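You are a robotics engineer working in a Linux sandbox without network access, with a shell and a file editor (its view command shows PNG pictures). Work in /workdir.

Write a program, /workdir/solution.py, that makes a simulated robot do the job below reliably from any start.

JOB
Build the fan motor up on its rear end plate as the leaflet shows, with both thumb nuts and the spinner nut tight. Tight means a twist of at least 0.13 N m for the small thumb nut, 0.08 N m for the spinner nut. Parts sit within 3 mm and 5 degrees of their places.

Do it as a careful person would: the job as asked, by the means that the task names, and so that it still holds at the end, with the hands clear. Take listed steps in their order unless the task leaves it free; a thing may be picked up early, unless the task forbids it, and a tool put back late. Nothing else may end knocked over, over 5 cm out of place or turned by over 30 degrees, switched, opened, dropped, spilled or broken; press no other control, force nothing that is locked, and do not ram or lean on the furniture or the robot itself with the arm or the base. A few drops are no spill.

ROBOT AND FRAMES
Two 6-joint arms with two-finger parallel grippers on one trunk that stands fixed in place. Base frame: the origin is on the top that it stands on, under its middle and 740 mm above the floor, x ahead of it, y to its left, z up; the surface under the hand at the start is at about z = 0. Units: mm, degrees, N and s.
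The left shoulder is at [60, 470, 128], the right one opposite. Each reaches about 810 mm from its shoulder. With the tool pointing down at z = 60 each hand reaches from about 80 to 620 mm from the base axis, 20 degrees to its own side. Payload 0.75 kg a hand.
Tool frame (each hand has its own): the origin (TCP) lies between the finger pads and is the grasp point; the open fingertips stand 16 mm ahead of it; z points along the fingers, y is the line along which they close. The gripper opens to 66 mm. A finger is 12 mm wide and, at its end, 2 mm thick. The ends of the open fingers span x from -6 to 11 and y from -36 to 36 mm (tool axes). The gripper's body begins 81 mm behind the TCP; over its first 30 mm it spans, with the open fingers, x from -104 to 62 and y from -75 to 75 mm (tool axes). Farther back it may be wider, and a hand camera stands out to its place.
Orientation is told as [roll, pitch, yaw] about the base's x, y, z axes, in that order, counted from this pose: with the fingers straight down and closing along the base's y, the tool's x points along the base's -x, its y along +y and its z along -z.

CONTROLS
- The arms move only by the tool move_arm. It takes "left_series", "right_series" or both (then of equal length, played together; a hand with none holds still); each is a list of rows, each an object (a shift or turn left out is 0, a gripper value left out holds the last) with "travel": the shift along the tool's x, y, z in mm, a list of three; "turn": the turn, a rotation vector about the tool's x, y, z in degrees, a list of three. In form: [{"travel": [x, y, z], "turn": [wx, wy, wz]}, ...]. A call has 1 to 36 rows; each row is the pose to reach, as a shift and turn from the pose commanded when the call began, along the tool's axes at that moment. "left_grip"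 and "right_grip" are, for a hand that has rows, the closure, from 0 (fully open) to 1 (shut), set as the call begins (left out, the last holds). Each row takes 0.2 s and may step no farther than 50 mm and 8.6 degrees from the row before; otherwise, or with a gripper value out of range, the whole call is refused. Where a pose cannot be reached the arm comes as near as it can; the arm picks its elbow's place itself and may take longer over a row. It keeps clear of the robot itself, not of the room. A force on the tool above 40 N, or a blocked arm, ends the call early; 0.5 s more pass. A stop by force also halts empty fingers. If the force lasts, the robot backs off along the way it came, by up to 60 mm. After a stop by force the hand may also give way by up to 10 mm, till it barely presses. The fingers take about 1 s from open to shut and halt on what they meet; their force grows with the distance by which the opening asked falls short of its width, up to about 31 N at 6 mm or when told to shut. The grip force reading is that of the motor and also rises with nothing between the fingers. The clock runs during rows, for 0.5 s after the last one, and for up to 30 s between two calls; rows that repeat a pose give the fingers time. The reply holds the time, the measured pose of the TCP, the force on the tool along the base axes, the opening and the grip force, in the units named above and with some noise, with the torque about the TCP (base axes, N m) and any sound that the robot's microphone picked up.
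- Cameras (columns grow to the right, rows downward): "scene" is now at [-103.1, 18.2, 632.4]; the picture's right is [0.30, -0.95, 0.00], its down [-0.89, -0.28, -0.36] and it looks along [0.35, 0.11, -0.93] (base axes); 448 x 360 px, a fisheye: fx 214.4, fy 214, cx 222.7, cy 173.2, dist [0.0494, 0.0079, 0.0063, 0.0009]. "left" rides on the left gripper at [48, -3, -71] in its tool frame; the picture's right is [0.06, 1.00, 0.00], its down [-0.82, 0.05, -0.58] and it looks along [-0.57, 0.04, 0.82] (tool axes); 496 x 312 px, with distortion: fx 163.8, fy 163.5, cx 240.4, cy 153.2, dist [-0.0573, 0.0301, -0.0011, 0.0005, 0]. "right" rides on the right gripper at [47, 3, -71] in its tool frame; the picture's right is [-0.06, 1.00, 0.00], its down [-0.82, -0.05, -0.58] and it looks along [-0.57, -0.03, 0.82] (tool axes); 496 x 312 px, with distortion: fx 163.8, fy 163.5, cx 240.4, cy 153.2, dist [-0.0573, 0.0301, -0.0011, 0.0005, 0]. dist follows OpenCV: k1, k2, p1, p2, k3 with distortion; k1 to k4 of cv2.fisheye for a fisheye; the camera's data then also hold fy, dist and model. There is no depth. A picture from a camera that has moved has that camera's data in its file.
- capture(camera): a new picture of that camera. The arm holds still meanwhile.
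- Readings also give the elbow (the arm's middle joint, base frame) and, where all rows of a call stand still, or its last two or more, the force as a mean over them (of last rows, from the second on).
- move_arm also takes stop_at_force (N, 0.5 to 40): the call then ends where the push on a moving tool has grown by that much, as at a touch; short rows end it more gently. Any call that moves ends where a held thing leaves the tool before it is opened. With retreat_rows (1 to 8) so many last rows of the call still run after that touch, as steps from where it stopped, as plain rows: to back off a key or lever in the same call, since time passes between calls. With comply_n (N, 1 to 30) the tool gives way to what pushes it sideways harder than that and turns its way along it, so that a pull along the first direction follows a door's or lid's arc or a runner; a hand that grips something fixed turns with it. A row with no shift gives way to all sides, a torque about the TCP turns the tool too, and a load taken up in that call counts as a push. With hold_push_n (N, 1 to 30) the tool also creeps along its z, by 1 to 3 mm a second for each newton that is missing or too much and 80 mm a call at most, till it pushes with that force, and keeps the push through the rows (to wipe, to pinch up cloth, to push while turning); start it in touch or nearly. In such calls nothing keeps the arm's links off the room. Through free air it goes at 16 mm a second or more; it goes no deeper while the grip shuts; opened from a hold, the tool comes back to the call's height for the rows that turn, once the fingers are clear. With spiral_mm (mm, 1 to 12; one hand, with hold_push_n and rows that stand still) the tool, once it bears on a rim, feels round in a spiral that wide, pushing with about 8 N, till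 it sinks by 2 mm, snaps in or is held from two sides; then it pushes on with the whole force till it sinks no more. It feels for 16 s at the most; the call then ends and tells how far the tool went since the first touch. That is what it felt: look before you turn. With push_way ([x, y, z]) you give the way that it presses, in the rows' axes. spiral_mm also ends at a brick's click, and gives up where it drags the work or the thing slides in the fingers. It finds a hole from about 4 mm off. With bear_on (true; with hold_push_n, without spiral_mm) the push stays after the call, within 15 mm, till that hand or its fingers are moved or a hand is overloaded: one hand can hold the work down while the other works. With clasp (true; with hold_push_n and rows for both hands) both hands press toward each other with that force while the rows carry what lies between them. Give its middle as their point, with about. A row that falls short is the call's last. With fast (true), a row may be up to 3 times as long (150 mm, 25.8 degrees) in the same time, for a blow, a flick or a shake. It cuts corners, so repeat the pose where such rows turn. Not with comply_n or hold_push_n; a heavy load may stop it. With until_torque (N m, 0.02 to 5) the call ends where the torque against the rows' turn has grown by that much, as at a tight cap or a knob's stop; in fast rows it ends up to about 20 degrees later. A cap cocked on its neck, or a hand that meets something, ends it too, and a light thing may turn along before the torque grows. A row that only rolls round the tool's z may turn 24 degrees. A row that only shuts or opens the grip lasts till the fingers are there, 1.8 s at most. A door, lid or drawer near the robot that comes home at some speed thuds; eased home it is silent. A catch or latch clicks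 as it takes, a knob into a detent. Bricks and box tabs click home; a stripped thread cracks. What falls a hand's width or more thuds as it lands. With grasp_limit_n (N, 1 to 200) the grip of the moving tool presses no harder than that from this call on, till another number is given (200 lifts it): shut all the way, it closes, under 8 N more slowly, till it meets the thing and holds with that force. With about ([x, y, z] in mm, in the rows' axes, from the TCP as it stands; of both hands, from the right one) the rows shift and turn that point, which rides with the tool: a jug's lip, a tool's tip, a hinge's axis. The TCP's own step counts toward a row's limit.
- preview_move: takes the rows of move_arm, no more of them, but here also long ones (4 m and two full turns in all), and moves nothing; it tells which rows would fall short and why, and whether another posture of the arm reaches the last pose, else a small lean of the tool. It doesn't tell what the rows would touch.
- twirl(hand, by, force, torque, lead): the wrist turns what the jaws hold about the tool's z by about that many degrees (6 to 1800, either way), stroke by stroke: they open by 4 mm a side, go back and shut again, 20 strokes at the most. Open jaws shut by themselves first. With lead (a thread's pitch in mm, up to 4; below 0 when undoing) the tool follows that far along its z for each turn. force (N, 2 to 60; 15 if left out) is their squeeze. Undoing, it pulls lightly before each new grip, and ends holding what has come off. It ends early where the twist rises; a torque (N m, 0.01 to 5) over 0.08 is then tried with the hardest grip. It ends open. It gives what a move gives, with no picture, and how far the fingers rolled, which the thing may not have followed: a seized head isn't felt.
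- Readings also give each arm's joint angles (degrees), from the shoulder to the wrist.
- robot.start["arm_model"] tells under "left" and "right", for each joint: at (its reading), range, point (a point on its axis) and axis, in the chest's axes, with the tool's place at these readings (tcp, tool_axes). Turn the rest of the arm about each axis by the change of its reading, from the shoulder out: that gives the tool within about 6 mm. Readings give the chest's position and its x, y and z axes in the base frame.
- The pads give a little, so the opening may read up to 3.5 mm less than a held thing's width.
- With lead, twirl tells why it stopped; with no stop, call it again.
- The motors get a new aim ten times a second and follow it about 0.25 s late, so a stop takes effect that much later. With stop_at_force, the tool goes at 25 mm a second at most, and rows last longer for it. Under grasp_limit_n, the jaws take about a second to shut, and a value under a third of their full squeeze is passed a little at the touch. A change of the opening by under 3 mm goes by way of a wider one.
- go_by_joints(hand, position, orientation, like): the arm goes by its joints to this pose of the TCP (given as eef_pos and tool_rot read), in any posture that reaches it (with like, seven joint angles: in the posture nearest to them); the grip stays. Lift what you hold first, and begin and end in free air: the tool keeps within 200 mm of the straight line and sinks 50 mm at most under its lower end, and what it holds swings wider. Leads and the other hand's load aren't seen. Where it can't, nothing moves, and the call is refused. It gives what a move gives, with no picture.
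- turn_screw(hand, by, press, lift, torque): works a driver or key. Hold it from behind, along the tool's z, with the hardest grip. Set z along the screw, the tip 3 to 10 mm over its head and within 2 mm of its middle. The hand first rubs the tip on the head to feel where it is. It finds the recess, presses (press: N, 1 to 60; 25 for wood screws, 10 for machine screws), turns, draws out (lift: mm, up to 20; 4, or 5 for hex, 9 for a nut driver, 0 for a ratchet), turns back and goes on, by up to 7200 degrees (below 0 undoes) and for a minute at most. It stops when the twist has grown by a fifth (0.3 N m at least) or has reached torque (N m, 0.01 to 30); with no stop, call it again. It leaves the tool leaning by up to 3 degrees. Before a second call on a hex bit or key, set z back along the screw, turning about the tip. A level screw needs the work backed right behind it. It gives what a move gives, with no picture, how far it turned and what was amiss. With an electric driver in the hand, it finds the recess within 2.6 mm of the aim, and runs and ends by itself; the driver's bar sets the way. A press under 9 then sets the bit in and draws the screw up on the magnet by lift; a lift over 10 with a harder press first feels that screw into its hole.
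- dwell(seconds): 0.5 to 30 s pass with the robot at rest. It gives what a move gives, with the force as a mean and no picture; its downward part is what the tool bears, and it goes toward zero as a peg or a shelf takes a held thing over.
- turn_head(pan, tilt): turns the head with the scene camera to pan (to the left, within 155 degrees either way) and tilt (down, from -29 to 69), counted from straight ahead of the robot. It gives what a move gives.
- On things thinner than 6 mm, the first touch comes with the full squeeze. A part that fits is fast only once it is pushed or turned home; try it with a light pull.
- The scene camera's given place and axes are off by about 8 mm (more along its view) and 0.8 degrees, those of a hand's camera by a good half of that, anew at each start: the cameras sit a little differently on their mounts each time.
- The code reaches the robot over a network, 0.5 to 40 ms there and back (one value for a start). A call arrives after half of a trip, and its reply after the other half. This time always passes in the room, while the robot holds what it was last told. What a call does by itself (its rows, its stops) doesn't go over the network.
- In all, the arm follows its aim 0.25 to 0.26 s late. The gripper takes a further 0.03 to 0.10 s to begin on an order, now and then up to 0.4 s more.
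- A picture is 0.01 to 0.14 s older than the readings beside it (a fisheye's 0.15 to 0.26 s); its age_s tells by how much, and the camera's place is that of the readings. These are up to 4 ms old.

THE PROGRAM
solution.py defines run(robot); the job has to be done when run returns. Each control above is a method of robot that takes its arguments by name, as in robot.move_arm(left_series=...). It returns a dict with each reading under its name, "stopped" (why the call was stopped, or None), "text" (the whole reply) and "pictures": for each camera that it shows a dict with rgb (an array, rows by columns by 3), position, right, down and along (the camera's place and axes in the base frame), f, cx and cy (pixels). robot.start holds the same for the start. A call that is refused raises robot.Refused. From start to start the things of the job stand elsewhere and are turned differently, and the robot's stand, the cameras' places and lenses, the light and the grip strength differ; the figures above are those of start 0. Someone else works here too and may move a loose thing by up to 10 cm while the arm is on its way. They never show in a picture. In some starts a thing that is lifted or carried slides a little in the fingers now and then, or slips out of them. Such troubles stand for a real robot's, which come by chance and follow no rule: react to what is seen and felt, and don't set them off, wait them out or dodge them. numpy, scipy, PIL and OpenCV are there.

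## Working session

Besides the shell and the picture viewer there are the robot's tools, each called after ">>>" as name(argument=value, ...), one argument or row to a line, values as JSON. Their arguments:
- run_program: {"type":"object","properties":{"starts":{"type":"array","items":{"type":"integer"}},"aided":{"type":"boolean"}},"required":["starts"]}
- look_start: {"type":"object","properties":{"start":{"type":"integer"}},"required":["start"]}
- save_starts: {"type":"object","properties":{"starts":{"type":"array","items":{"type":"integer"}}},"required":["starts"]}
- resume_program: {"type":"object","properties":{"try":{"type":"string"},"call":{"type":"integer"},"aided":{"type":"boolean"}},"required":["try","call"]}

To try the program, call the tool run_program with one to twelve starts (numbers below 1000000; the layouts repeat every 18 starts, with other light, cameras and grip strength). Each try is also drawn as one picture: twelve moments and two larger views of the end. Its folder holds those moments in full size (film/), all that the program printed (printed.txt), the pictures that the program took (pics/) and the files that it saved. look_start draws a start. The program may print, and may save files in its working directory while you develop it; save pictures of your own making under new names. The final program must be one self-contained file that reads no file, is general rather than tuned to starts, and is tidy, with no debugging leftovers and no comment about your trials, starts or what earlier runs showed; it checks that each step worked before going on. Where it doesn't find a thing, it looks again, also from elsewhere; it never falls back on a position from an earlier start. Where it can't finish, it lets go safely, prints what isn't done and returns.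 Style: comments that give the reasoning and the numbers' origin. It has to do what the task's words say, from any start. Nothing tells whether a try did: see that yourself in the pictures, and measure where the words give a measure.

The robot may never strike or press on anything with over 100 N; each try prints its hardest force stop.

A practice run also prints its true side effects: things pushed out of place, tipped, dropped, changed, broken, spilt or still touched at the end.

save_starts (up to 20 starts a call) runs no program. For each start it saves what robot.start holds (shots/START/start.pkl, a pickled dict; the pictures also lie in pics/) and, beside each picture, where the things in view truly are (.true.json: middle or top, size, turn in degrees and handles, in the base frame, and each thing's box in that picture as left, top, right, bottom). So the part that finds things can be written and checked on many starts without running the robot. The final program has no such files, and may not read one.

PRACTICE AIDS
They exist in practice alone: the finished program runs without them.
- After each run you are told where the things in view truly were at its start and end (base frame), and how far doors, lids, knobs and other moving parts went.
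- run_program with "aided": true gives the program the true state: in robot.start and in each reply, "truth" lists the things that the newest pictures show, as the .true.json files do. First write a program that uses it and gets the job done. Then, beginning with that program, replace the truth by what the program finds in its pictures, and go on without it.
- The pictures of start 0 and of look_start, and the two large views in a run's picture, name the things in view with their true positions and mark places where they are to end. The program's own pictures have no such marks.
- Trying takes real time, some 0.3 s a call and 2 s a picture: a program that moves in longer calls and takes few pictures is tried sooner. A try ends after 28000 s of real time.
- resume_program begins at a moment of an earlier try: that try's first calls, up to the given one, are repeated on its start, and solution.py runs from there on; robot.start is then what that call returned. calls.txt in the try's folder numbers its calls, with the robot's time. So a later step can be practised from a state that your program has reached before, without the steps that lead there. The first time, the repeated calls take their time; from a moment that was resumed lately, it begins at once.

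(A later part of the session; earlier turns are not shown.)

```bash
cd /workdir && cat src/m_build.py src/n_run.py; cat fake.py; cat exp/log.py; cat mk.py
```

```text
# ------------------------------------------------------------------ building

PITCH = 0.8         # of both threads: the nuts sink by this much with each turn


@dataclass
class Screwing:
    """How a kind of nut is turned."""
    yaw: float      # the hand's at the start of a stroke, against the rear plate
    sweep: float    # of one stroke
    tips: float     # the fingertips above the nut's seat
    tight: float    # the job's twist (N m)
    aim: float      # that, with a margin for the readings' noise


# At a stud the fingers meet the shaft beyond 30 degrees either way; on the shaft the wrist's range is the limit.
SCREWING = {NUT: Screwing(WORK_YAW + 30, 60, 8, 0.13, 0.20), SPINNER: Screwing(90, 288, 3.5, 0.08, 0.15)}


class Assembly(Handling):
    """Puts the parts on the rear end plate, one by one."""

    def __init__(self, robot):
        super().__init__(robot)
        self.done = []
        self.brought = False        # whether the part of the present step may be on the motor

    def mounting_axes(self, step):
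        """The hand's axes with which a part can be put in its place: a list of choices for each way to hold it."""
        if step.kind.square:
            choices = [(0, 180), (-90, 90)]
        elif step.thread:
            choices = [[SCREWING[step.kind].yaw]]
        else:
            choices = [WORK_YAW + np.array([0, -12, 12])]
        return [[self.bench.built[0].axes @ tool_axes(yaw) for yaw in yaws] for yaws in choices]

    def mounting_room(self, step, axes, things):
        tip = self.bench.place_of(step).at(z=step.kind.grip)
        if not self.left.reaches(tip, axes):
            return -np.inf
        return min([40.0] + [clearance(tip, axes, FULL_OPENING, thing.cloud()) for thing in things])

    def make_room(self, step):
        """Moves away the parts that would hinder a step, or that it would put out of the fingers' reach."""
        bench = self.bench
        for thing in list(bench.loose):
            # A front plate that does not lie flat on the table may hide other parts, or pin them down.
            if thing.kind is PLATE and (thing.tilt() > 1 or thing.position[2] > 4):
                self.shift(thing)
                self.survey(thing.position)
        place = bench.place_of(step)
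        for thing in list(bench.loose):
            if thing.kind is not step.kind and np.linalg.norm((thing.position - place.position)[:2]) < 150:
                hinders = any(-np.inf < max(self.mounting_room(step, axes, [thing]) for axes in choices) < 5
                              for choices in self.mounting_axes(step))
                if not hinders and step.kind.large:
                    now, then = self.best_grasp(thing), self.best_grasp(thing, [place])
                    hinders = now is not None and now.room > 0 and (then is None or then.room < min(now.room - 1, 4)
                                                                    or now.direct > then.direct)
                if hinders:
                    note("in the way", thing)  #dev
                    self.shift(thing)

    def fetch(self, kind):
        """Gets a part into the left hand, gripped from straight above."""
        thing = self.part(kind)
        grasp = self.best_grasp(thing)
        if grasp is not None and not grasp.direct:
            thing = self.shift(thing)
            grasp = self.best_grasp(thing)
        if grasp is not None and not grasp.direct:
            raise Trouble(f"the {kind.name} cannot be gripped from above")
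        self.pick(thing, grasp)

    def sink(self, height, slack):
        """Lowers the held part to a height, feeling for the way where it sticks. Tells whether it got there."""
        arm = self.left
        for _ in range(2):
            if self.lower(arm, height, 3) < slack:
                return True
            note("stuck", arm.carried().position[2] - height, arm.reply["left_force"])  #dev
            arm.press(6, spiral_mm=3.5)
            note("spiral", arm.carried().position[2] - height, arm.reply["stopped"])  #dev
        return self.lower(arm, height, 3) < slack

    def insert(self, step, axes):
        """Brings the held part over its post and lowers it as far as it goes without turning."""
        arm, bench = self.left, self.bench
        fixture, rotors = bench.built[0], [thing for thing in bench.built if thing.kind is ROTOR]
        entries = [fixture.at(*step.at, height) for height in step.entries]
        if rotors and step.at == CENTRE:
            # The shaft has play in its bearings, and leans.
            entries[0][:2] = rotors[0].at(z=ROTOR.height)[:2]
        self.travel(arm, *arm.pose_for(entries[0] + 14 * UP, axes))
        self.examine(arm)
        if step.kind.square:
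            axes = fixture.axes @ about_z(180 * round((arm.carried().yaw() - fixture.yaw()) / 180)) @ arm.held.axes.T
        elif step.kind is ROTOR:
            axes = Rotation.align_vectors(UP, axes @ arm.held.axes[:, 2])[0].as_matrix() @ axes
        # Fingertips that reach below a part's foot land first.
        rest = fixture.at(z=step.seat + step.thread + max(0, -step.kind.grip))[2]
        for _ in range(3):
            for entry, following in zip(entries, entries[1:] + [None]):
                off = arm.settle(*arm.pose_for(entry + 4 * UP, axes))
                note("over", off)  #dev
                if not (self.sink(rest, 2.5) if following is None else self.sink(following[2] + 20, 10)):
                    break
                if following is None:
                    note("at seat", arm.carried().position - bench.place_of(step).position, arm.look() and "")  #dev
                    return
                arm.ease()
            arm.ease()
            arm.go(arm.pose_for(entries[0] + 14 * UP, axes), step=8, rest=2)
            self.examine(arm)
        raise Trouble(f"the {step.kind.name} would not go into its place")

    def mount(self, step):
        """Puts the held part on the motor and lets it go."""
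        arm, bench = self.left, self.bench
        choices = [axes for each in self.mounting_axes(step) for axes in each
                   if not step.kind.square or abs((bench.built[0].axes.T @ axes @ arm.held.axes.T)[0, 0]) > 0.7]
        axes = max(choices, key=lambda axes: min(self.mounting_room(step, axes, bench.loose), 8))
        self.insert(step, axes)
        if step.thread:
            arm.roll(SCREWING[step.kind].sweep, hold_push_n=3)
            note("started", arm.carried().position - bench.place_of(step).position, arm.look() and "")  #dev
        arm.ease()
        if step.kind is SPINNER:
            # It would topple off if let go before the thread has it, so it is tried with a light pull.
            height = arm.tip[2]
            arm.go((arm.tip + 8 * UP, arm.axes), step=3, rest=2)
            note("pull", arm.tip[2] - height, arm.reply["left_force"], arm.look() and "")  #dev
            if arm.tip[2] - height > 4.5:
                raise Trouble("the spinner nut's thread did not take")
        self.release(arm, 7 if step.thread else 11)

    # Screwing

    def block_impeller(self):
        """Puts the right hand's shut fingers between two blades, and returns the poses of their way back."""
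        arm, impeller = self.right, self.bench.built[-1]
        gap = -75 + wrap(blade_gap(self.left.look(), impeller) + 75, 72)
        # Nearly level and with its camera up, the hand keeps below the left one and above the table.
        axes = about_z(np.clip(gap, -90, -55)) @ tool_axes(0, 70)
        tip = impeller.at(z=-3) + 46 * about_z(gap)[:, 0]
        way = [(np.array([330.0, -200, 200]), tool_axes(-80)), (tip - 50 * axes[:, 2], axes)]
        self.out.add(arm)
        arm.go(*way, opening=0, rest=2)
        note("blocker", gap, arm.look() and arm.q)  #dev
        arm.go((tip, axes), step=10, rest=2)
        note("blocked", arm.tip - tip, arm.look() and arm.reply["right_force"])  #dev
        return way[::-1]

    def regrip(self, step, axes):
        """Opens the fingers round a nut and turns them back, to the start of a stroke."""
        arm = self.left
        tip = self.bench.place_of(step).at(z=SCREWING[step.kind].tips) + axes @ OFF_AXIS
        arm.roll_to(axes, wait=2, opening=step.kind.width + 7)
        if arm.tip[2] > tip[2] + 15:
            arm.settle(tip + 22 * UP, axes, 1.2)
        if np.linalg.norm((arm.tip - tip) / [1.5, 1.5, 2.5]) > 1:
            note("resettle", arm.tip - tip, quiet=True)  #dev
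            arm.settle(tip, axes, 1.0, rise=5)

    def tighten(self, how):
        """Turns a nut in small steps till the twist is as aimed at, or the stroke is over. Returns the twist."""
        arm = self.left
        # With open fingers the reading is the wrist's own friction.
        idle = [arm.roll(1.2) for _ in range(7)][1:]
        arm.rest(1, opening=0)
        twists = []
        while len(twists) < 4 or (np.mean(twists[-3:]) < how.aim and 3 * len(twists) < min(how.sweep, 130) - 10):
            twists.append(arm.roll(3) - np.mean(idle))
            if len(twists) % 3 == 1: arm.look()  #dev
        note("tighten", np.round(idle, 2), np.round(twists, 2), arm.opening, arm.reply["left_grip_force"], arm.look() and "")  #dev
        note("again", [arm.roll(0.01) for _ in range(4)])  #dev
        return np.mean(twists[-4:])

    def screw(self, step):
        """Turns a nut down its thread, stroke by stroke, and makes it tight."""
        arm, how, width = self.left, SCREWING[step.kind], step.kind.width
        axes, readings, rounds = self.mounting_axes(step)[0][0], [], 0
        for stroke in range(int(1.5 * 360 * step.thread / PITCH / how.sweep) + 20):
            self.regrip(step, axes)
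            # A light push through the first turn makes the thread take.
            push = {"hold_push_n": 3} if stroke * how.sweep < 280 else {}
            readings.append(arm.roll(how.sweep, pace=12, wait=2, opening=width - 8, until_torque=0.08, **push))
            note("stroke", stroke, readings[-1], arm.opening, arm.tip - self.bench.place_of(step).position, arm.reply["stopped"], (step.kind is SPINNER or stroke % 6 == 0) and arm.look() and step.kind is SPINNER and self.right.look() and "", quiet=True)  #dev
            bites = arm.reply["stopped"] or readings[-1] > np.median(readings) + 0.08
            if abs(arm.opening - width) > 3:
                raise Trouble(f"the {step.kind.name} is not between the fingers")
            if push:
                arm.ease()
            if bites:
                self.regrip(step, axes)
                twist = self.tighten(how)
                rounds += twist > how.tight - 0.04
                # Where the pads slip before the aim is reached, more rounds give no more.
                if twist > (how.tight + how.aim) / 2 or rounds == 3:
                    self.regrip(step, axes)
                    return twist
        raise Trouble(f"the {step.kind.name} does not get tight")

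    def fasten(self, step):
        way_back = []
        try:
            if step.kind is SPINNER:
                way_back = self.block_impeller()
            twist = self.screw(step)
            print(f"The {step.kind.name} took a twist of {twist:.2f} N m.")
        finally:
            self.left.rest(3, opening=step.kind.width + 7)
            if way_back:
                self.right.go(*way_back)
                self.park(self.right)

    # Checking

    def look_at(self, step):
        """A picture of a step's place from above, between the open fingers."""
        arm, fixture = self.left, self.bench.built[0]
        above = fixture.at(*step.at, max(115, step.entries[0] + 12 + step.kind.height * (step.kind is SPINNER)))
        if np.linalg.norm((arm.tip - above)[:2]) < 8:
            arm.go((np.r_[arm.tip[:2], above[2]], arm.axes), step=20)
        else:
            self.travel(arm, above, self.mounting_axes(step)[0][0])
        arm.rest(3, opening=FULL_OPENING)
        return arm.look()

    def is_on(self, step, view):
        bench, place = self.bench, self.bench.place_of(step)
        seen, score = search(place, [view], 2.5, others=bench.built, heights=np.arange(0, step.thread + 1))
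        seen, share = fit(seen, [view], [1, 1, 0.5, 1, 1, 1], bench.built)
        note("inspect", step.kind.name, seen.position - place.position, seen.tilt(), score, share, colour_misfit(seen, [view]))  #dev
        return score > 0.3

    def measure_shaft(self, view):
        for rotor in (thing for thing in self.bench.built if thing.kind is ROTOR):
            others = [other for other in self.bench.built if other is not rotor]
            leans = [(x, y, 0) for x in np.arange(-2, 2.1, 0.5) for y in np.arange(-2, 2.1, 0.5)]
            leaning = search(Thing(ROTOR, rotor.position), [view], 0, leans, others)[0]
            rotor.axes = fit(leaning, [view], [0, 0, 0, 1, 1, 0], others, reaches=(2, 1.5, 1))[0].axes
            note("shaft", rotor.at(z=127) - self.bench.built[0].position)  #dev

    def attempt(self, step):
        """One go at a step. After a trouble it goes on from where the part has got to."""
        if self.recover() or not self.brought or not self.is_on(step, self.look_at(step)):
            self.brought = False
            self.make_room(step)
            self.fetch(step.kind)
            self.brought = True
            self.mount(step)
        if step.thread:
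            self.fasten(step)
        view = self.look_at(step)
        if not self.is_on(step, view):
            self.unsure = self.bench.built[0].position
            raise Trouble(f"the {step.kind.name} is not in its place")
        self.bench.built.append(self.bench.place_of(step))
        self.bench.wanted.remove(step.kind)
        self.measure_shaft(view)

    def build(self):
        self.first_survey()
        for step in STEPS:
            note("STEP", step.kind.name)  #dev
            self.brought = False
            for _ in range(6):
                try:
                    self.attempt(step)
                    break
                except Trouble as trouble:
                    print(f"Trying again, as {trouble}.")
                    note("TROUBLE", str(trouble), self.left.look() and "")  #dev
            else:
                raise Trouble(f"the {step.kind.name} could not be fitted")
            self.done.append(step)

    def leave(self):
        """Lets go of anything held, on the table if it can, and takes both hands away."""
        for arm in (self.left, self.right):
            try:
                if arm.held is not None:
                    self.set_down(arm)
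            except Trouble:
                arm.rest(4, opening=FULL_OPENING)
                arm.held = None
            if arm in self.out:
                self.park(arm)


def run(robot):
    robot = Logged(robot)  #dev
    job = Assembly(robot)
    try:
        job.build()
    except (Trouble, robot.Refused) as trouble:
        print(f"Stopped, as {trouble}. Not done:", ", ".join(step.kind.name for step in STEPS if step not in job.done))
        note("GAVE UP", str(trouble))  #dev
    except Exception: note("CRASH", traceback.format_exc()); print(traceback.format_exc()[-600:])  #dev
    try:
        job.leave()
    except (Trouble, robot.Refused) as trouble:
        print(f"The hands could not be taken clear, as {trouble}.")
    finally: note("END", len(job.done)); robot.close()  #dev
"""Kinematic stand-in for the robot: tests control flow and planning."""
import os,sys
exec(open('/workdir/dev.py').read())
n=int(sys.argv[1]); os.makedirs(f'/tmp/fake{n}',exist_ok=True); os.chdir(f'/tmp/fake{n}')
exec(open('/workdir/exp/log.py').read())
V,ERR,PTS=survey(n)
cache=f'/workdir/exp/fk{n}.pkl'
if not os.path.exists(cache):
    found=find(Patch(V,*TABLE),[FIXTURE]+[s.kind for s in STEPS],{},[],[])
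    pickle.dump([(t.kind.name,t.position,t.axes,m) for t,m in found.items()],open(cache,'wb'))
BY={k.name:k for k in KINDS}
FOUND={Thing(BY[k],p,a):m for k,p,a,m in pickle.load(open(cache,'rb'))}
class Refused(Exception): pass
class Fake:
    Refused=Refused
    def __init__(s):
        st=start(n); s.cmd={}; s.open={'left':66.,'right':66.}; s.t=0; s.q={}; s.worst={}; s.turned=0
        for k in SIGN:
            r=st[k+'_tool_rot']; s.cmd[k]=(np.array(st[k+'_eef_pos']),tool_axes(r[2],r[1],r[0])); s.q[k]=inverse(k,*s.cmd[k])
        s.start=s.reply()
    def reply(s,stopped=None,m=0.08):
        r=dict(stopped=stopped,text='',time=s.t,pictures={k:V[0].picture for k in SIGN})
        for k in SIGN:
            p,a=forward(k,s.q[k]); r[k+'_eef_pos']=p; r[k+'_tool_rot']=Rotation.from_matrix(a@DOWN).as_euler('xyz',degrees=True)
            r[k+'_grip_width']=s.open[k]; r[k+'_grip_force']=0; r[k+'_force']=[0,0,0]; r[k+'_moment']=[0,0,m]
        return r
    def capture(s,camera): return s.reply()
    def to(s,k,p,a):
        q=inverse(k,p,a); q=q+np.array([0,.45,.45,0,0,0])*gravity(k,q)
        if abs(q[5])>175 or q[4]>128 or q[2]<12: print('LIMIT',k,q,LOG['notes'][-1][0])
        s.q[k]=np.clip(s.q[k],q-SLACK,q+SLACK)
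    def move_arm(s,**o):
        k='left' if 'left_series' in o else 'right'; rows=o[k+'_series']; arm=JOB.arms[k]; p0,a0=s.cmd[k]; last=np.zeros(6); stopped=None; m=.08
        if not 0<len(rows)<=36: raise Refused('rows %d'%len(rows))
        if k+'_grip' in o:
            w=66*(1-o[k+'_grip']); s.open[k]=w
            if not(k=='right' and STEP[0] and STEP[0].kind is SPINNER and JOB.brought): s.open[k]=max(w,TARGET[0].width-.5)
        things=[t for t in JOB.bench.things() if t is not TARGET[1]]; cloud=np.vstack([OWN_PARTS,JOB.bench.tall]+[t.cloud() for t in things])
        for r in rows:
            row=np.r_[r.get('travel',[0,0,0]),r.get('turn',[0,0,0])]; d=turn_between(turn(last[3:]),turn(row[3:]))
            if np.linalg.norm(row[:3]-last[:3])>50 or np.linalg.norm(d)>(24 if not row[:5].any() else 8.6): raise Refused('step %s %s'%(row,last))
            last=row; s.cmd[k]=(p0+a0@row[:3],a0@turn(row[3:])); s.to(k,*s.cmd[k]); s.t+=.2
            p,a=arm.errors.tool(s.q[k]); c=clearance(p+a@TIP,a,s.open[k],cloud)
            if c<1:
                key=(STEP[0].kind.name if STEP[0] else '',[x[0] for x in LOG['notes']][-1] if LOG['notes'] else '',k); s.worst[key]=min(s.worst.get(key,9),round(c,1))
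        s.t+=.5
        if 'hold_push_n' in o and 'push_way' in o:
            for i in range(len(rows)*5):
                p,a=arm.errors.tool(s.q[k]); h=arm.held.out_of(p+a@TIP,a); st=STEP[0]
                floor=30+st.seat+st.thread if np.linalg.norm((h.position-JOB.bench.built[0].position)[:2])<40 else min(h.kind.feet) if arm.held else 0
                if h.position[2]<floor+max(0,-h.kind.grip): break
                s.cmd[k]=(s.cmd[k][0]+.5*a0@o['push_way'],s.cmd[k][1]); s.to(k,*s.cmd[k])
        if 'hold_push_n' in o: s.cmd[k]=(s.cmd[k][0]-8*UP,s.cmd[k][1])
        if STEP[0] and STEP[0].thread and last[5]>0 and not last[:5].any() and s.open[k]<STEP[0].kind.width:
            s.turned+=last[5]; over=s.turned-STEP[0].thread/.8*360
            if over>16 and 'until_torque' in o: stopped='torque'; s.turned-=over-16
            else: m+=.005*max(over,0)
        if LOG['notes'] and LOG['notes'][-1][0]=='started' and STEP[0].kind is SPINNER and len(rows)>3: s.q[k]=arm.q
        return s.reply(stopped,m)
STEP=[None]; TARGET=[SLEEVE,None]
def fit(t,*a,**k): return t,.6
def search(t,*a,**k): return t,.6
def colour_misfit(*a): return 1.
def blade_gap(*a): return np.random.uniform(-36,36)
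Bench.missing=lambda s,v:[]
_ar=across_rail
def across_rail(views,t): return _ar(V,t)
class Calibration:
    def __init__(s,v,e): s.points=PTS
    def add_landmarks(s,t): pass
def find(patch,wanted,known,fixed,doubted): return dict(FOUND) if FIXTURE in wanted else dict(JOB.bench.loose)
_nc=Bench.note_clutter
Bench.note_clutter=lambda s,p:_nc(s,Patch(V,*TABLE)) if not len(s.clutter) else None
_pick=Handling.pick
def pick(s,t,g): TARGET[:]=t.kind,t; _pick(s,t,g); TARGET[1]=None
Handling.pick=pick
_att=Assembly.attempt
def att(s,step):
    STEP[0]=step; R.turned=0
    if not any(t.kind is step.kind for t in s.bench.loose): print('hidden',step.kind.name); s.bench.loose[Thing(step.kind,(*s.bench.spots(Thing(step.kind,(200,200,0)),'left')[0],0))]=.6
    _att(s,step)
Assembly.attempt=att
_init=Assembly.__init__
def init(s,r):
    global JOB
    _init(s,r); JOB=s
Assembly.__init__=init
R=Fake(); t0=time.time(); run(R); print(n,'time %.0f calls %d cpu %.0f'%(R.t,len(LOG['calls']),time.time()-t0),'near:',R.worst)
import pickle, traceback, time
np.set_printoptions(precision=2, suppress=True, linewidth=400)
LOG = {"calls": [], "notes": []}
NOW = [0]
TEXT = open("log.txt", "w")


class Logged:
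    """Counts the calls and keeps their readings."""
    def __init__(self, robot):
        self.robot, self.start, self.Refused = robot, robot.start, robot.Refused
        self.keep("start", {}, robot.start)

    def keep(self, name, args, reply):
        r = {k: v for k, v in reply.items() if k not in ("pictures", "text", "arm_model")}
        NOW[0] = reply.get("time", NOW[0])
        lines = [l for l in reply.get("text", "").split("\n") if not l.startswith(("left_", "right_", "chest", "head", "time", "left joints", "right joints", "stops so"))]
        LOG["calls"].append((name, {k: v for k, v in args.items() if not k.endswith("series")}, r, lines))
        if name == "move_arm" and any(l.strip() for l in lines) and not reply.get("stopped"):
            note("said", " | ".join(lines)[:200], quiet=not any(w in reply["text"] for w in ("sound", "heard", "crack", "thud", "click")))

    def __getattr__(self, name):
        def call(**args):
            reply = getattr(self.robot, name)(**args)
            self.keep(name, args, reply)
            return reply
        return call

    def close(self):
        pickle.dump(LOG, open("log.pkl", "wb")); TEXT.flush()


def plain(x):
    if isinstance(x, Thing): return ("thing", x.kind.name, x.position.copy(), x.axes.copy())
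    if isinstance(x, dict): return [(plain(k), plain(v)) for k, v in x.items()]
    if isinstance(x, (list, tuple)): return [plain(v) for v in x]
    return x.copy() if isinstance(x, np.ndarray) else x if isinstance(x, (str, int, float, bool, np.number, np.bool_, type(None))) else str(x)


def shown(x):
    if isinstance(x, Thing): return "%s(%.1f %.1f %.1f%s%s)" % (x.kind.name.split()[-1] if x.kind is not SPINNER else "spinner", *x.position, " y%.0f" % x.yaw() if x.kind.square or x.kind is FIXTURE else "", " t%.1f" % min(x.tilt(), 180 - x.tilt()) if 0.5 < x.tilt() < 179.5 else "")
    if isinstance(x, dict): return " ".join(shown(k) + ":" + shown(v) for k, v in x.items())
    if isinstance(x, (list, tuple)): return "[" + " ".join(map(shown, x)) + "]"
    if isinstance(x, (float, np.floating)): return "%.2f" % x
    return str(x)


def note(tag, *args, quiet=False):
    call, now = len(LOG["calls"]) - 1, NOW[0]
    LOG["notes"].append((tag, call, plain(args)))
    print("%s%d %.0fs %s" % ("." * quiet, call, now, tag), *map(shown, args), file=TEXT, flush=True)
import sys,glob
# usage: mk.py [--final] extra.py ...  -> solution.py = src/* + extras
s=''.join(open(f).read() for f in sorted(glob.glob('/workdir/src/*.py')))
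if '--final' in sys.argv: s=''.join(l for l in s.splitlines(True) if not l.rstrip().endswith('#dev'))
else:
    for f in ['/workdir/exp/log.py']+sys.argv[1:]: s+='\n\n'+open(f).read()
open('/workdir/solution.py','w').write(s); compile(s,'solution.py','exec')
```

```bash
cd /workdir && cat src/b_kin.py src/c_view.py src/e_shapes.py src/f_edges.py
```

```text
# ---------------------------------------------------------------- kinematics

DOWN = np.diag([-1.0, 1.0, -1.0])       # tool axes at orientation [0, 0, 0]
# Link lengths, from robot.start["arm_model"].
UPPER_ARM = np.array([59.55, 0.0, 300.0])
FOREARM = 300.0
HAND = 200.0
TIP = np.array([3.3, 0.45, 16.0])       # the middle between the fingertips, in the tool frame
FULL_OPENING = 66.0
SIGN = {"left": 1, "right": -1}


def turn(vector):
    """Rotation matrix of a rotation vector in degrees."""
    return Rotation.from_rotvec(vector, degrees=True).as_matrix()


def turn_between(a, b):
    """Rotation vector in degrees (outer frame) that takes the axes a to b."""
    return Rotation.from_matrix(b @ a.T).as_rotvec(degrees=True)


def about_y(angle):
    c, s = np.cos(np.radians(angle)), np.sin(np.radians(angle))
    return np.array([[c, 0, s], [0, 1, 0], [-s, 0, c]])


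def about_z(angle):
    c, s = np.cos(np.radians(angle)), np.sin(np.radians(angle))
    return np.array([[c, -s, 0], [s, c, 0], [0, 0, 1]])


def tool_axes(yaw, pitch=0.0, roll=0.0):
    return Rotation.from_euler("xyz", [roll, pitch, yaw], degrees=True).as_matrix() @ DOWN


def wrap(angle, period=360.0):
    return (angle + period / 2) % period - period / 2


def shoulder(side):
    return np.array([60.0, 470.0 * SIGN[side], 128.0])


def forward(side, q):
    """Tool position and axes for six joint angles."""
    s = SIGN[side]
    axes = about_z(-s * q[0]) @ about_y(q[1])
    elbow = shoulder(side) + axes @ UPPER_ARM
    axes = axes @ about_y(q[2])
    wrist = elbow + axes[:, 2] * FOREARM
    axes = axes @ about_z(-s * q[3]) @ about_y(q[4]) @ about_z(-s * q[5])
    return wrist + axes[:, 2] * HAND, axes


def inverse(side, position, axes):
    """Joint angles, elbow up. Beyond its reach the arm comes out straight."""
    s = SIGN[side]
    wrist = position - axes[:, 2] * HAND - shoulder(side)
    span, upper = np.linalg.norm(wrist), np.linalg.norm(UPPER_ARM)
    crank = np.arctan2(UPPER_ARM[0], UPPER_ARM[2])
    lift = np.arccos(np.clip((upper**2 + span**2 - FOREARM**2) / (2 * upper * span), -1, 1))
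    bend = np.arccos(np.clip((span**2 - upper**2 - FOREARM**2) / (2 * upper * FOREARM), -1, 1))
    swing, q1, q2 = np.degrees([np.arctan2(wrist[1], wrist[0]),
                                np.arctan2(np.hypot(*wrist[:2]), wrist[2]) - lift - crank,
                                bend + crank])
    m = (about_z(swing) @ about_y(q1 + q2)).T @ axes
    q3, q4, q5 = np.degrees([np.arctan2(m[1, 2], m[0, 2]), np.arccos(m[2, 2]),
                             np.arctan2(m[2, 1], -m[2, 0])])
    return np.array([-s * swing, q1, q2, -s * q3, q4, -s * q5])


def gravity(side, q):
    """How much of its full gravity load each joint bears (about 1 when stretched out)."""
    upper = np.sin(np.radians(q[1] + 11.2))
    fore = np.sin(np.radians(q[1] + q[2]))
    hand = about_y(q[1] + q[2]) @ about_z(-SIGN[side] * q[3]) @ about_y(q[4])[:, 2]
    return np.array([0, 0.75 * upper + 0.55 * fore + 0.2 * hand[0], fore + 0.35 * hand[0],
                     SIGN[side] * hand[1] * np.cos(np.radians(q[1] + q[2] - 90)), hand[0], 0])


# Where the hand cameras sit in the tool frame, by the data beside their pictures.
MOUNT = {"left": (np.array([47.7, -2.6, -71.8]), turn([-28.07, -26.47, 83.63])),
         "right": (np.array([47.3, 2.9, -71.5]), turn([-26.86, -28.53, 90.21]))}


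class Errors:
    """How one arm truly stands, given its readings: offset and sag of each joint, seat of the camera."""

    SPREAD = np.array([0.8, 0.6, 0.7, 2.5, 2.5, 2.5, 0.3, 0.6, 0.4, 0.4, 3.5, 3.5, 3.5, 0.3, 0.3, 0.3])

    def __init__(self, side, values=None):
        self.side = side
        self.values = np.zeros(len(self.SPREAD)) if values is None else values

    def joint_error(self, q):
        return self.values[:6] + np.r_[0, self.values[6:10], 0] * gravity(self.side, q)

    def tool(self, q):
        return forward(self.side, q + self.joint_error(q))

    def mount(self):
        position, axes = MOUNT[self.side]
        return position + self.values[10:13], turn(self.values[13:16]) @ axes

    def camera(self, q):
        (position, axes), (offset, turned) = self.tool(q), self.mount()
        return position + axes @ offset, axes @ turned

    def joints(self, position, axes):
        """The readings at which the tool truly has this pose."""
        true = inverse(self.side, position, axes)
        return true - self.joint_error(true - self.joint_error(true))


# ------------------------------------------------------------------ pictures

# The two edges of a finger that bound it in its hand's picture, each from the tip to 35 mm above it,
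# counted from the middle of the fingertip's pad.
NEAR_EDGE = np.array([[4.95, 0.8, 0.0], [11.7, 17.06, -35.1]])
FAR_EDGE = np.array([[-5.0, 0.0, 0.0], [-17.85, 3.6, -35.1]])


def finger_outline(side, opening):
    """Points round one finger, in the tool frame, as its hand's camera sees it."""
    bulge = np.linspace(NEAR_EDGE[1] + [2, 60, 0], NEAR_EDGE[1] + [0.5, -1, 0], 8)
    near = np.linspace(NEAR_EDGE.mean(0), NEAR_EDGE[0], 4)
    far = np.linspace(FAR_EDGE[0], FAR_EDGE[0] + 2.3 * (FAR_EDGE[1] - FAR_EDGE[0]), 12)
    return (np.vstack([bulge, near, NEAR_EDGE[0] * [1, 0, 1], far]) + [0, opening / 2, 0]) * [1, side, 1] + TIP


class View:
    """A picture of a hand camera, with the joint readings and the opening at that moment."""

    def __init__(self, picture, errors, q, opening):
        self.picture, self.rgb = picture, picture["rgb"]
        self.matrix = np.array([[picture["f"], 0, picture["cx"]], [0, picture["fy"], picture["cy"]], [0, 0, 1.0]])
        self.dist = np.array(picture["dist"], float)
        self.side, self.q, self.opening = errors.side, q, opening
        self._free = self._table = self._tensor = None
        self.place(errors)

    def place(self, errors):
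        self.position, self.axes = errors.camera(self.q)
        self.tool_position, self.tool_axes = errors.tool(self.q)
        self._free = None

    def pixels(self, local):
        """Pixels of points in the camera's frame; those far out of view come to lie off the picture."""
        depth = np.maximum(local[..., 2], 1e-3)
        x, y = np.clip(local[..., 0] / depth, -2, 2), np.clip(local[..., 1] / depth, -2, 2)
        k1, k2, p1, p2 = self.dist[:4]
        r = x * x + y * y
        gain = 1 + k1 * r + k2 * r * r
        u = x * gain + 2 * p1 * x * y + p2 * (r + 2 * x * x)
        v = y * gain + 2 * p2 * x * y + p1 * (r + 2 * y * y)
        return np.stack([u * self.matrix[0, 0] + self.matrix[0, 2], v * self.matrix[1, 1] + self.matrix[1, 2]], -1)

    def project(self, points):
        return self.pixels((points - self.position) @ self.axes)

    def local_rays(self, pixels):
        flat = cv2.undistortPoints(np.float64(pixels).reshape(-1, 1, 2), self.matrix, self.dist).reshape(-1, 2)
        rays = np.c_[flat, np.ones(len(flat))]
        return rays / np.linalg.norm(rays, axis=1, keepdims=True)

    def on_level(self, pixels, height):
        rays = self.local_rays(pixels) @ self.axes.T
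        return self.position + rays * ((height - self.position[2]) / rays[:, 2])[:, None]

    def free(self):
        """Mask of the picture's part that the fingers leave free."""
        if self._free is None:
            mask = np.full(self.rgb.shape[:2], 255, np.uint8)
            for side in (-1, 1):
                outline = self.project(self.tool_position + finger_outline(side, self.opening) @ self.tool_axes.T)
                corner = [mask.shape[1] * (side + 1) / 2, mask.shape[0]]
                cv2.fillPoly(mask, [np.int32(np.round(np.vstack([outline, corner])))], 0)
            self._free = cv2.erode(mask, np.ones((5, 5), np.uint8), borderValue=0)
        return self._free

    def shows(self, points):
        ahead = (points - self.position) @ self.axes[:, 2] > 10
        return ahead & (sample(self.free(), self.project(points), cv2.INTER_NEAREST) > 0)

    def table_colour(self):
        """The table's colour in this picture, which tells the light and the camera's cast."""
        if self._table is None:
            spots = np.array([(x, y, 0.0) for x in range(40, 460, 10) for y in range(-280, 540, 10)])
            order = np.argsort(np.linalg.norm(spots - self.position, axis=1) + 1e4 * ~self.shows(spots))
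            self._table = np.median(sample(self.rgb, self.project(spots[order[:500]])), axis=0)
        return self._table

    def tensor(self):
        """Colour gradient products (xx, xy, yy): an edge shows in them whichever side is brighter."""
        if self._tensor is None:
            image = cv2.GaussianBlur(np.float32(self.rgb), (0, 0), 0.6)
            gx = cv2.Scharr(image, -1, 1, 0, scale=1 / 32)
            gy = cv2.Scharr(image, -1, 0, 1, scale=1 / 32)
            self._tensor = np.dstack([(gx * gx).mean(2), (gx * gy).mean(2), (gy * gy).mean(2)])
        return self._tensor


def sample(image, pixels, how=cv2.INTER_LINEAR):
    """The image at an array of pixels (last axis: column, row); zero off the picture."""
    flat = np.float32(pixels).reshape(-1, 2)
    padded = np.zeros((len(flat) // 1024 + 1, 1024, 2), np.float32)
    padded.reshape(-1, 2)[:len(flat)] = flat
    values = cv2.remap(image, padded, None, how).reshape(-1, *image.shape[2:])
    return values[:len(flat)].reshape(*pixels.shape[:-1], *image.shape[2:])


# -------------------------------------------------------------------- shapes

def circle(centre, radius, height, spacing):
    """Points round a level circle, with their tangents."""
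    angles = np.linspace(0, 2 * np.pi, max(8, int(2 * np.pi * radius / spacing)), endpoint=False)
    c, s, level = np.cos(angles), np.sin(angles), np.zeros(len(angles))
    return np.c_[centre[0] + radius * c, centre[1] + radius * s, level + height, -s, c, level]


def line(a, b, spacing):
    """Points along a straight line, with their tangents."""
    a, b = np.array(a, float), np.array(b, float)
    length = np.linalg.norm(b - a)
    count = max(1, int(length / spacing))
    return np.c_[a + (b - a) * (np.arange(count)[:, None] + 0.5) / count, np.tile((b - a) / length, (count, 1))]


class Solid:
    """A convex body, bounded by planes, with upright round holes (x, y, diameter) through it."""

    def __init__(self, normals, offsets, holes=()):
        self.normals, self.offsets, self.holes = normals, offsets, holes

    def blocks(self, eye, points):
        """Which points this body hides from the eye. It counts 0.4 mm smaller, so that its own surface shows."""
        ways = points - eye
        room, rate = self.offsets - 0.4 - self.normals @ eye, ways @ self.normals.T
        with np.errstate(divide="ignore", invalid="ignore"):
            crossing = room / rate
        enter = np.where(rate < 0, crossing, 0).max(1).clip(0, 1)
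        leave = np.where(rate >= 0, crossing, 1).min(1).clip(0, 1)
        blocked = enter < leave
        for *centre, diameter in self.holes:
            off = [np.linalg.norm(eye[:2] + t[:, None] * ways[:, :2] - centre, axis=1) for t in (enter, leave)]
            blocked &= np.maximum(*off) > diameter / 2 + 0.4
        return blocked

    def edges(self, eye, spacing):
        return []

    def frame(self):
        """Edges and side lines, as seen from far off."""
        return self.edges(np.array([1e3, 0, 0]), 4.0) + self.edges(np.array([0, 1e3, 0]), 4.0)


def hull(points):
    planes = np.unique(ConvexHull(points).equations.round(4), axis=0)
    return planes[:, :3], -planes[:, 3]


class Prism(Solid):
    """An upright cylinder, or, given a corner radius, a rounded box. Rings are circles that show on its top."""

    def __init__(self, width, bottom, top, at=(0, 0), holes=(), rings=(), corner=None, length=None):
        self.bottom, self.top, self.at, self.rings = bottom, top, np.array(at, float), rings
        self.corner = width / 2 if corner is None else corner
        self.flats = np.array([width, length or width]) / 2 - self.corner
        sides = circle((0, 0), 1, 0, 2 * np.pi / 24.5)[:, :3]
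        offsets = abs(sides[:, :2]) @ self.flats + self.corner + sides[:, :2] @ self.at
        super().__init__(np.vstack([sides, UP, -UP]), np.r_[offsets, top, -bottom], holes)

    def edges(self, eye, spacing):
        found = [circle(self.at, ring / 2, self.top, spacing) for ring in self.rings]
        for height in (self.top, self.bottom):
            rim = circle(self.at, self.corner, height, spacing)
            rim[:, :2] += np.sign(rim[:, :2] - self.at + 1e-6) * self.flats
            found += [rim] + [circle(hole, hole[2] / 2, height, spacing) for hole in self.holes]
            if self.flats.any():
                (x, y), r = self.flats, self.corner
                shift = np.r_[self.at, height]
                found += [line(shift + [s * (x + r), -y, 0], shift + [s * (x + r), y, 0], spacing) for s in (-1, 1)]
                found += [line(shift + [-x, s * (y + r), 0], shift + [x, s * (y + r), 0], spacing) for s in (-1, 1)]
        away = eye[:2] - self.at
        distance = np.linalg.norm(away)
        if not self.flats.any() and distance > self.corner:
            # The outline of a cylinder's side: where the lines of sight graze it.
            steep = np.hypot(distance, eye[2] - self.top) / distance
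            for sign in (-1, 1):
                angle = np.arctan2(away[1], away[0]) + sign * np.arccos(self.corner / distance)
                x, y = self.at + self.corner * np.array([np.cos(angle), np.sin(angle)])
                found.append(line((x, y, self.bottom), (x, y, self.top), spacing * steep))
        return found


class Blades(Prism):
    """The disc that fan blades sweep: it hides things and is in the way, but has no edges to be seen."""

    def edges(self, eye, spacing):
        return []

    def frame(self):
        return [circle(self.at, self.corner * part, z, 4.0) for part in (1, 0.75, 0.5) for z in (self.bottom, self.top)]


class Dome(Solid):
    """The upper half of an upright spheroid."""

    def __init__(self, width, bottom, top):
        self.top = top
        self.radii, self.centre = np.array([width / 2, width / 2, top - bottom]), bottom * UP
        rings = [circle((0, 0), np.cos(tilt), np.sin(tilt), 0.4)[:, :3] for tilt in (0, 0.4, 0.8, 1.2)]
        super().__init__(*hull(np.vstack(rings + [UP]) * self.radii + self.centre))

    def edges(self, eye, spacing):
        # Scaled to a unit ball, its outline is the circle where the lines of sight graze it.
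        eye = (eye - self.centre) / self.radii
        distance = np.linalg.norm(eye)
        axes = Rotation.align_vectors(eye, UP)[0].as_matrix()
        outline = circle((0, 0), np.sqrt(1 - distance**-2), 1 / distance, spacing / self.radii[0])
        points, tangents = outline[:, :3] @ axes.T, outline[:, 3:] @ axes.T
        return [np.c_[points * self.radii + self.centre, tangents * self.radii / self.radii[0]][points[:, 2] > 0]]


class Thing:
    """A thing of some kind at a place: the middle of its foot, and its axes."""

    def __init__(self, kind, position, axes=None):
        self.kind, self.shape, self.position = kind, kind.shape, np.array(position, float)
        self.axes = np.eye(3) if axes is None else axes

    def within(self, origin, axes):
        """The thing as told in another frame."""
        return Thing(self.kind, (self.position - origin) @ axes, axes.T @ self.axes)

    def out_of(self, origin, axes):
        """The thing, so far told in another frame, as told in the base frame."""
        return Thing(self.kind, origin + axes @ self.position, axes @ self.axes)

    def cloud(self):
        """Points on its surface, about 5 mm apart."""
        return np.vstack([edge for solid in self.shape for edge in solid.frame()])[:, :3] @ self.axes.T + self.position

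    def at(self, x=0.0, y=0.0, z=0.0):
        return self.position + self.axes @ [x, y, z]

    def yaw(self):
        return np.degrees(np.arctan2(self.axes[1, 0], self.axes[0, 0]))

    def tilt(self):
        return np.degrees(np.arccos(np.clip(self.axes[2, 2], -1, 1)))

    def hides(self, eye, points):
        eye, points = (eye - self.position) @ self.axes, (points - self.position) @ self.axes
        return np.any([solid.blocks(eye, points) for solid in self.shape], axis=0)

    def edges(self, view, others=()):
        """The points of its edges that a view shows, about 1.5 pixels apart, with their tangents."""
        eye = (view.position - self.position) @ self.axes
        spacing = 1.5 * np.linalg.norm(eye) / view.matrix[0, 0]
        found = np.vstack([edge for solid in self.shape for edge in solid.edges(eye, spacing)])
        points, tangents = found[:, :3] @ self.axes.T + self.position, found[:, 3:] @ self.axes.T
        shown = view.shows(points)
        for thing in (self, *others):
            if shown.any():
                shown[shown] = ~thing.hides(view.position, points[shown])
        return points[shown], tangents[shown]


# -------------------------------------------------------------- edge fitting

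def edge_pixels(view, points, tangents):
    """Where edge points show in a view, and the picture direction across each edge."""
    pixels = view.project(points)
    along = view.project(points + 0.1 * tangents) - pixels
    along /= np.linalg.norm(along, axis=1, keepdims=True) + 1e-9
    return pixels, along[:, ::-1] * [-1, 1]


def edge_strength(view, pixels, normals):
    """Contrast across the given directions, less that along them, in grey levels per pixel."""
    xx, xy, yy = np.moveaxis(sample(view.tensor(), pixels), -1, 0)
    nx, ny = normals[..., 0], normals[..., 1]
    return np.sqrt(np.maximum((xx - yy) * (nx * nx - ny * ny) + 4 * xy * nx * ny, 0))


def nearest_edges(view, pixels, normals, reach):
    """For each point the signed distance to the best edge within reach, and that edge's strength."""
    steps = np.arange(-np.ceil(reach) - 1, np.ceil(reach) + 1.1)
    # The tensor is read at whole pixels along one axis, since interpolation would flatten the peaks.
    major = np.argmax(abs(normals), axis=1)
    index = np.arange(len(pixels))
    slope = normals[index, major]
    offsets = ((np.round(pixels[index, major]) - pixels[index, major])[:, None] + steps) / slope[:, None]
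    profile = edge_strength(view, pixels[:, None] + offsets[..., None] * normals[:, None], normals[:, None])
    before, middle, after = profile[:, :-2], profile[:, 1:-1], profile[:, 2:]
    peak = (middle >= before) & (middle > after)
    shift = 0.5 * (before - after) / np.minimum(before - 2 * middle + after, -1e-6)
    distance = offsets[:, 1:-1] + np.clip(shift, -0.5, 0.5) / slope[:, None]
    merit = np.where(peak & (abs(distance) <= reach), np.sqrt(middle) * np.exp(-(distance / reach)**2), 0)
    best = merit.argmax(1)
    return distance[index, best], np.where(merit[index, best] > 0, middle[index, best], 0)


def fit(thing, views, spread, others=(), frame=None, reaches=(2.5, 1.8, 1.3, 1.0, 1.0)):
    """Moves a thing till its edges lie on those of the pictures.

    spread tells how far it may shift (mm) and turn (degrees) along the axes of the frame.
    Returns the moved thing and the share of its edge points that found an edge."""
    frame = np.eye(3) if frame is None else frame
    spread, change, moved, share = np.maximum(spread, 1e-3), np.zeros(6), thing, 0.0
    for reach in reaches:
        rows, distances, strengths = [np.zeros((0, 6))], [[]], [[]]
        for view in views:
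            points, tangents = moved.edges(view, others)
            if len(points):
                pixels, normals = edge_pixels(view, points, tangents)
                distance, strength = nearest_edges(view, pixels, normals, reach)
                slope = ((view.project(points + 0.01 * frame.T[:, None]) - pixels) * normals).sum(2).T / 0.01
                rows.append(np.c_[slope, np.radians(np.cross((points - moved.position) @ frame, slope))])
                distances.append(distance)
                strengths.append(strength)
        rows, distance, strength = np.vstack(rows), np.concatenate(distances), np.concatenate(strengths)
        step = np.zeros(6)
        for _ in range(4):
            # Half a pixel of error for each point, as neighbours share theirs; faint edges count less.
            weight = strength**2 / (strength**2 + 36) / (1 + ((distance - rows @ step) / (0.4 * reach))**2) / 0.25
            step = np.linalg.solve(rows.T @ (rows * weight[:, None]) + np.diag(spread**-2),
                                   rows.T @ (weight * distance) - change / spread**2)
        change += step
        moved = Thing(thing.kind, thing.position + frame @ change[:3], turn(frame @ change[3:]) @ thing.axes)
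        share = ((strength > 2.5) & (abs(distance - rows @ step) < 0.7)).sum() / max(len(distance), 12)
    return moved, share


def search(thing, views, radius, turns=((0, 0, 0),), others=(), heights=(0,)):
    """Tries the thing at level shifts up to the radius, at the given turns about its own axes and heights.

    Returns the best and its score (0 to 1)."""
    pixel = min(np.linalg.norm(view.position - thing.position) / view.matrix[0, 0] for view in views)
    steps = np.arange(-np.ceil(radius / pixel), np.ceil(radius / pixel) + 1) * pixel
    shifts = np.array([(x, y, z) for x in steps for y in steps for z in heights if np.hypot(x, y) <= radius])
    best = (thing, 0.0)
    for vector in turns:
        turned = Thing(thing.kind, thing.position, thing.axes @ turn(vector))
        total, count = np.zeros(len(shifts)), 0
        for view in views:
            points, tangents = (each[::max(1, len(each) // 120)] for each in turned.edges(view, others))
            if len(points):
                normals = edge_pixels(view, points, tangents)[1]
                strength = edge_strength(view, view.project(points + shifts[:, None]), normals)
                total += (strength / (strength + 6)).sum(1)
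                count += len(points)
        score = total.max() / max(count, 12)
        if score > best[1]:
            best = (Thing(thing.kind, thing.position + shifts[total.argmax()], turned.axes), score)
    return best
```

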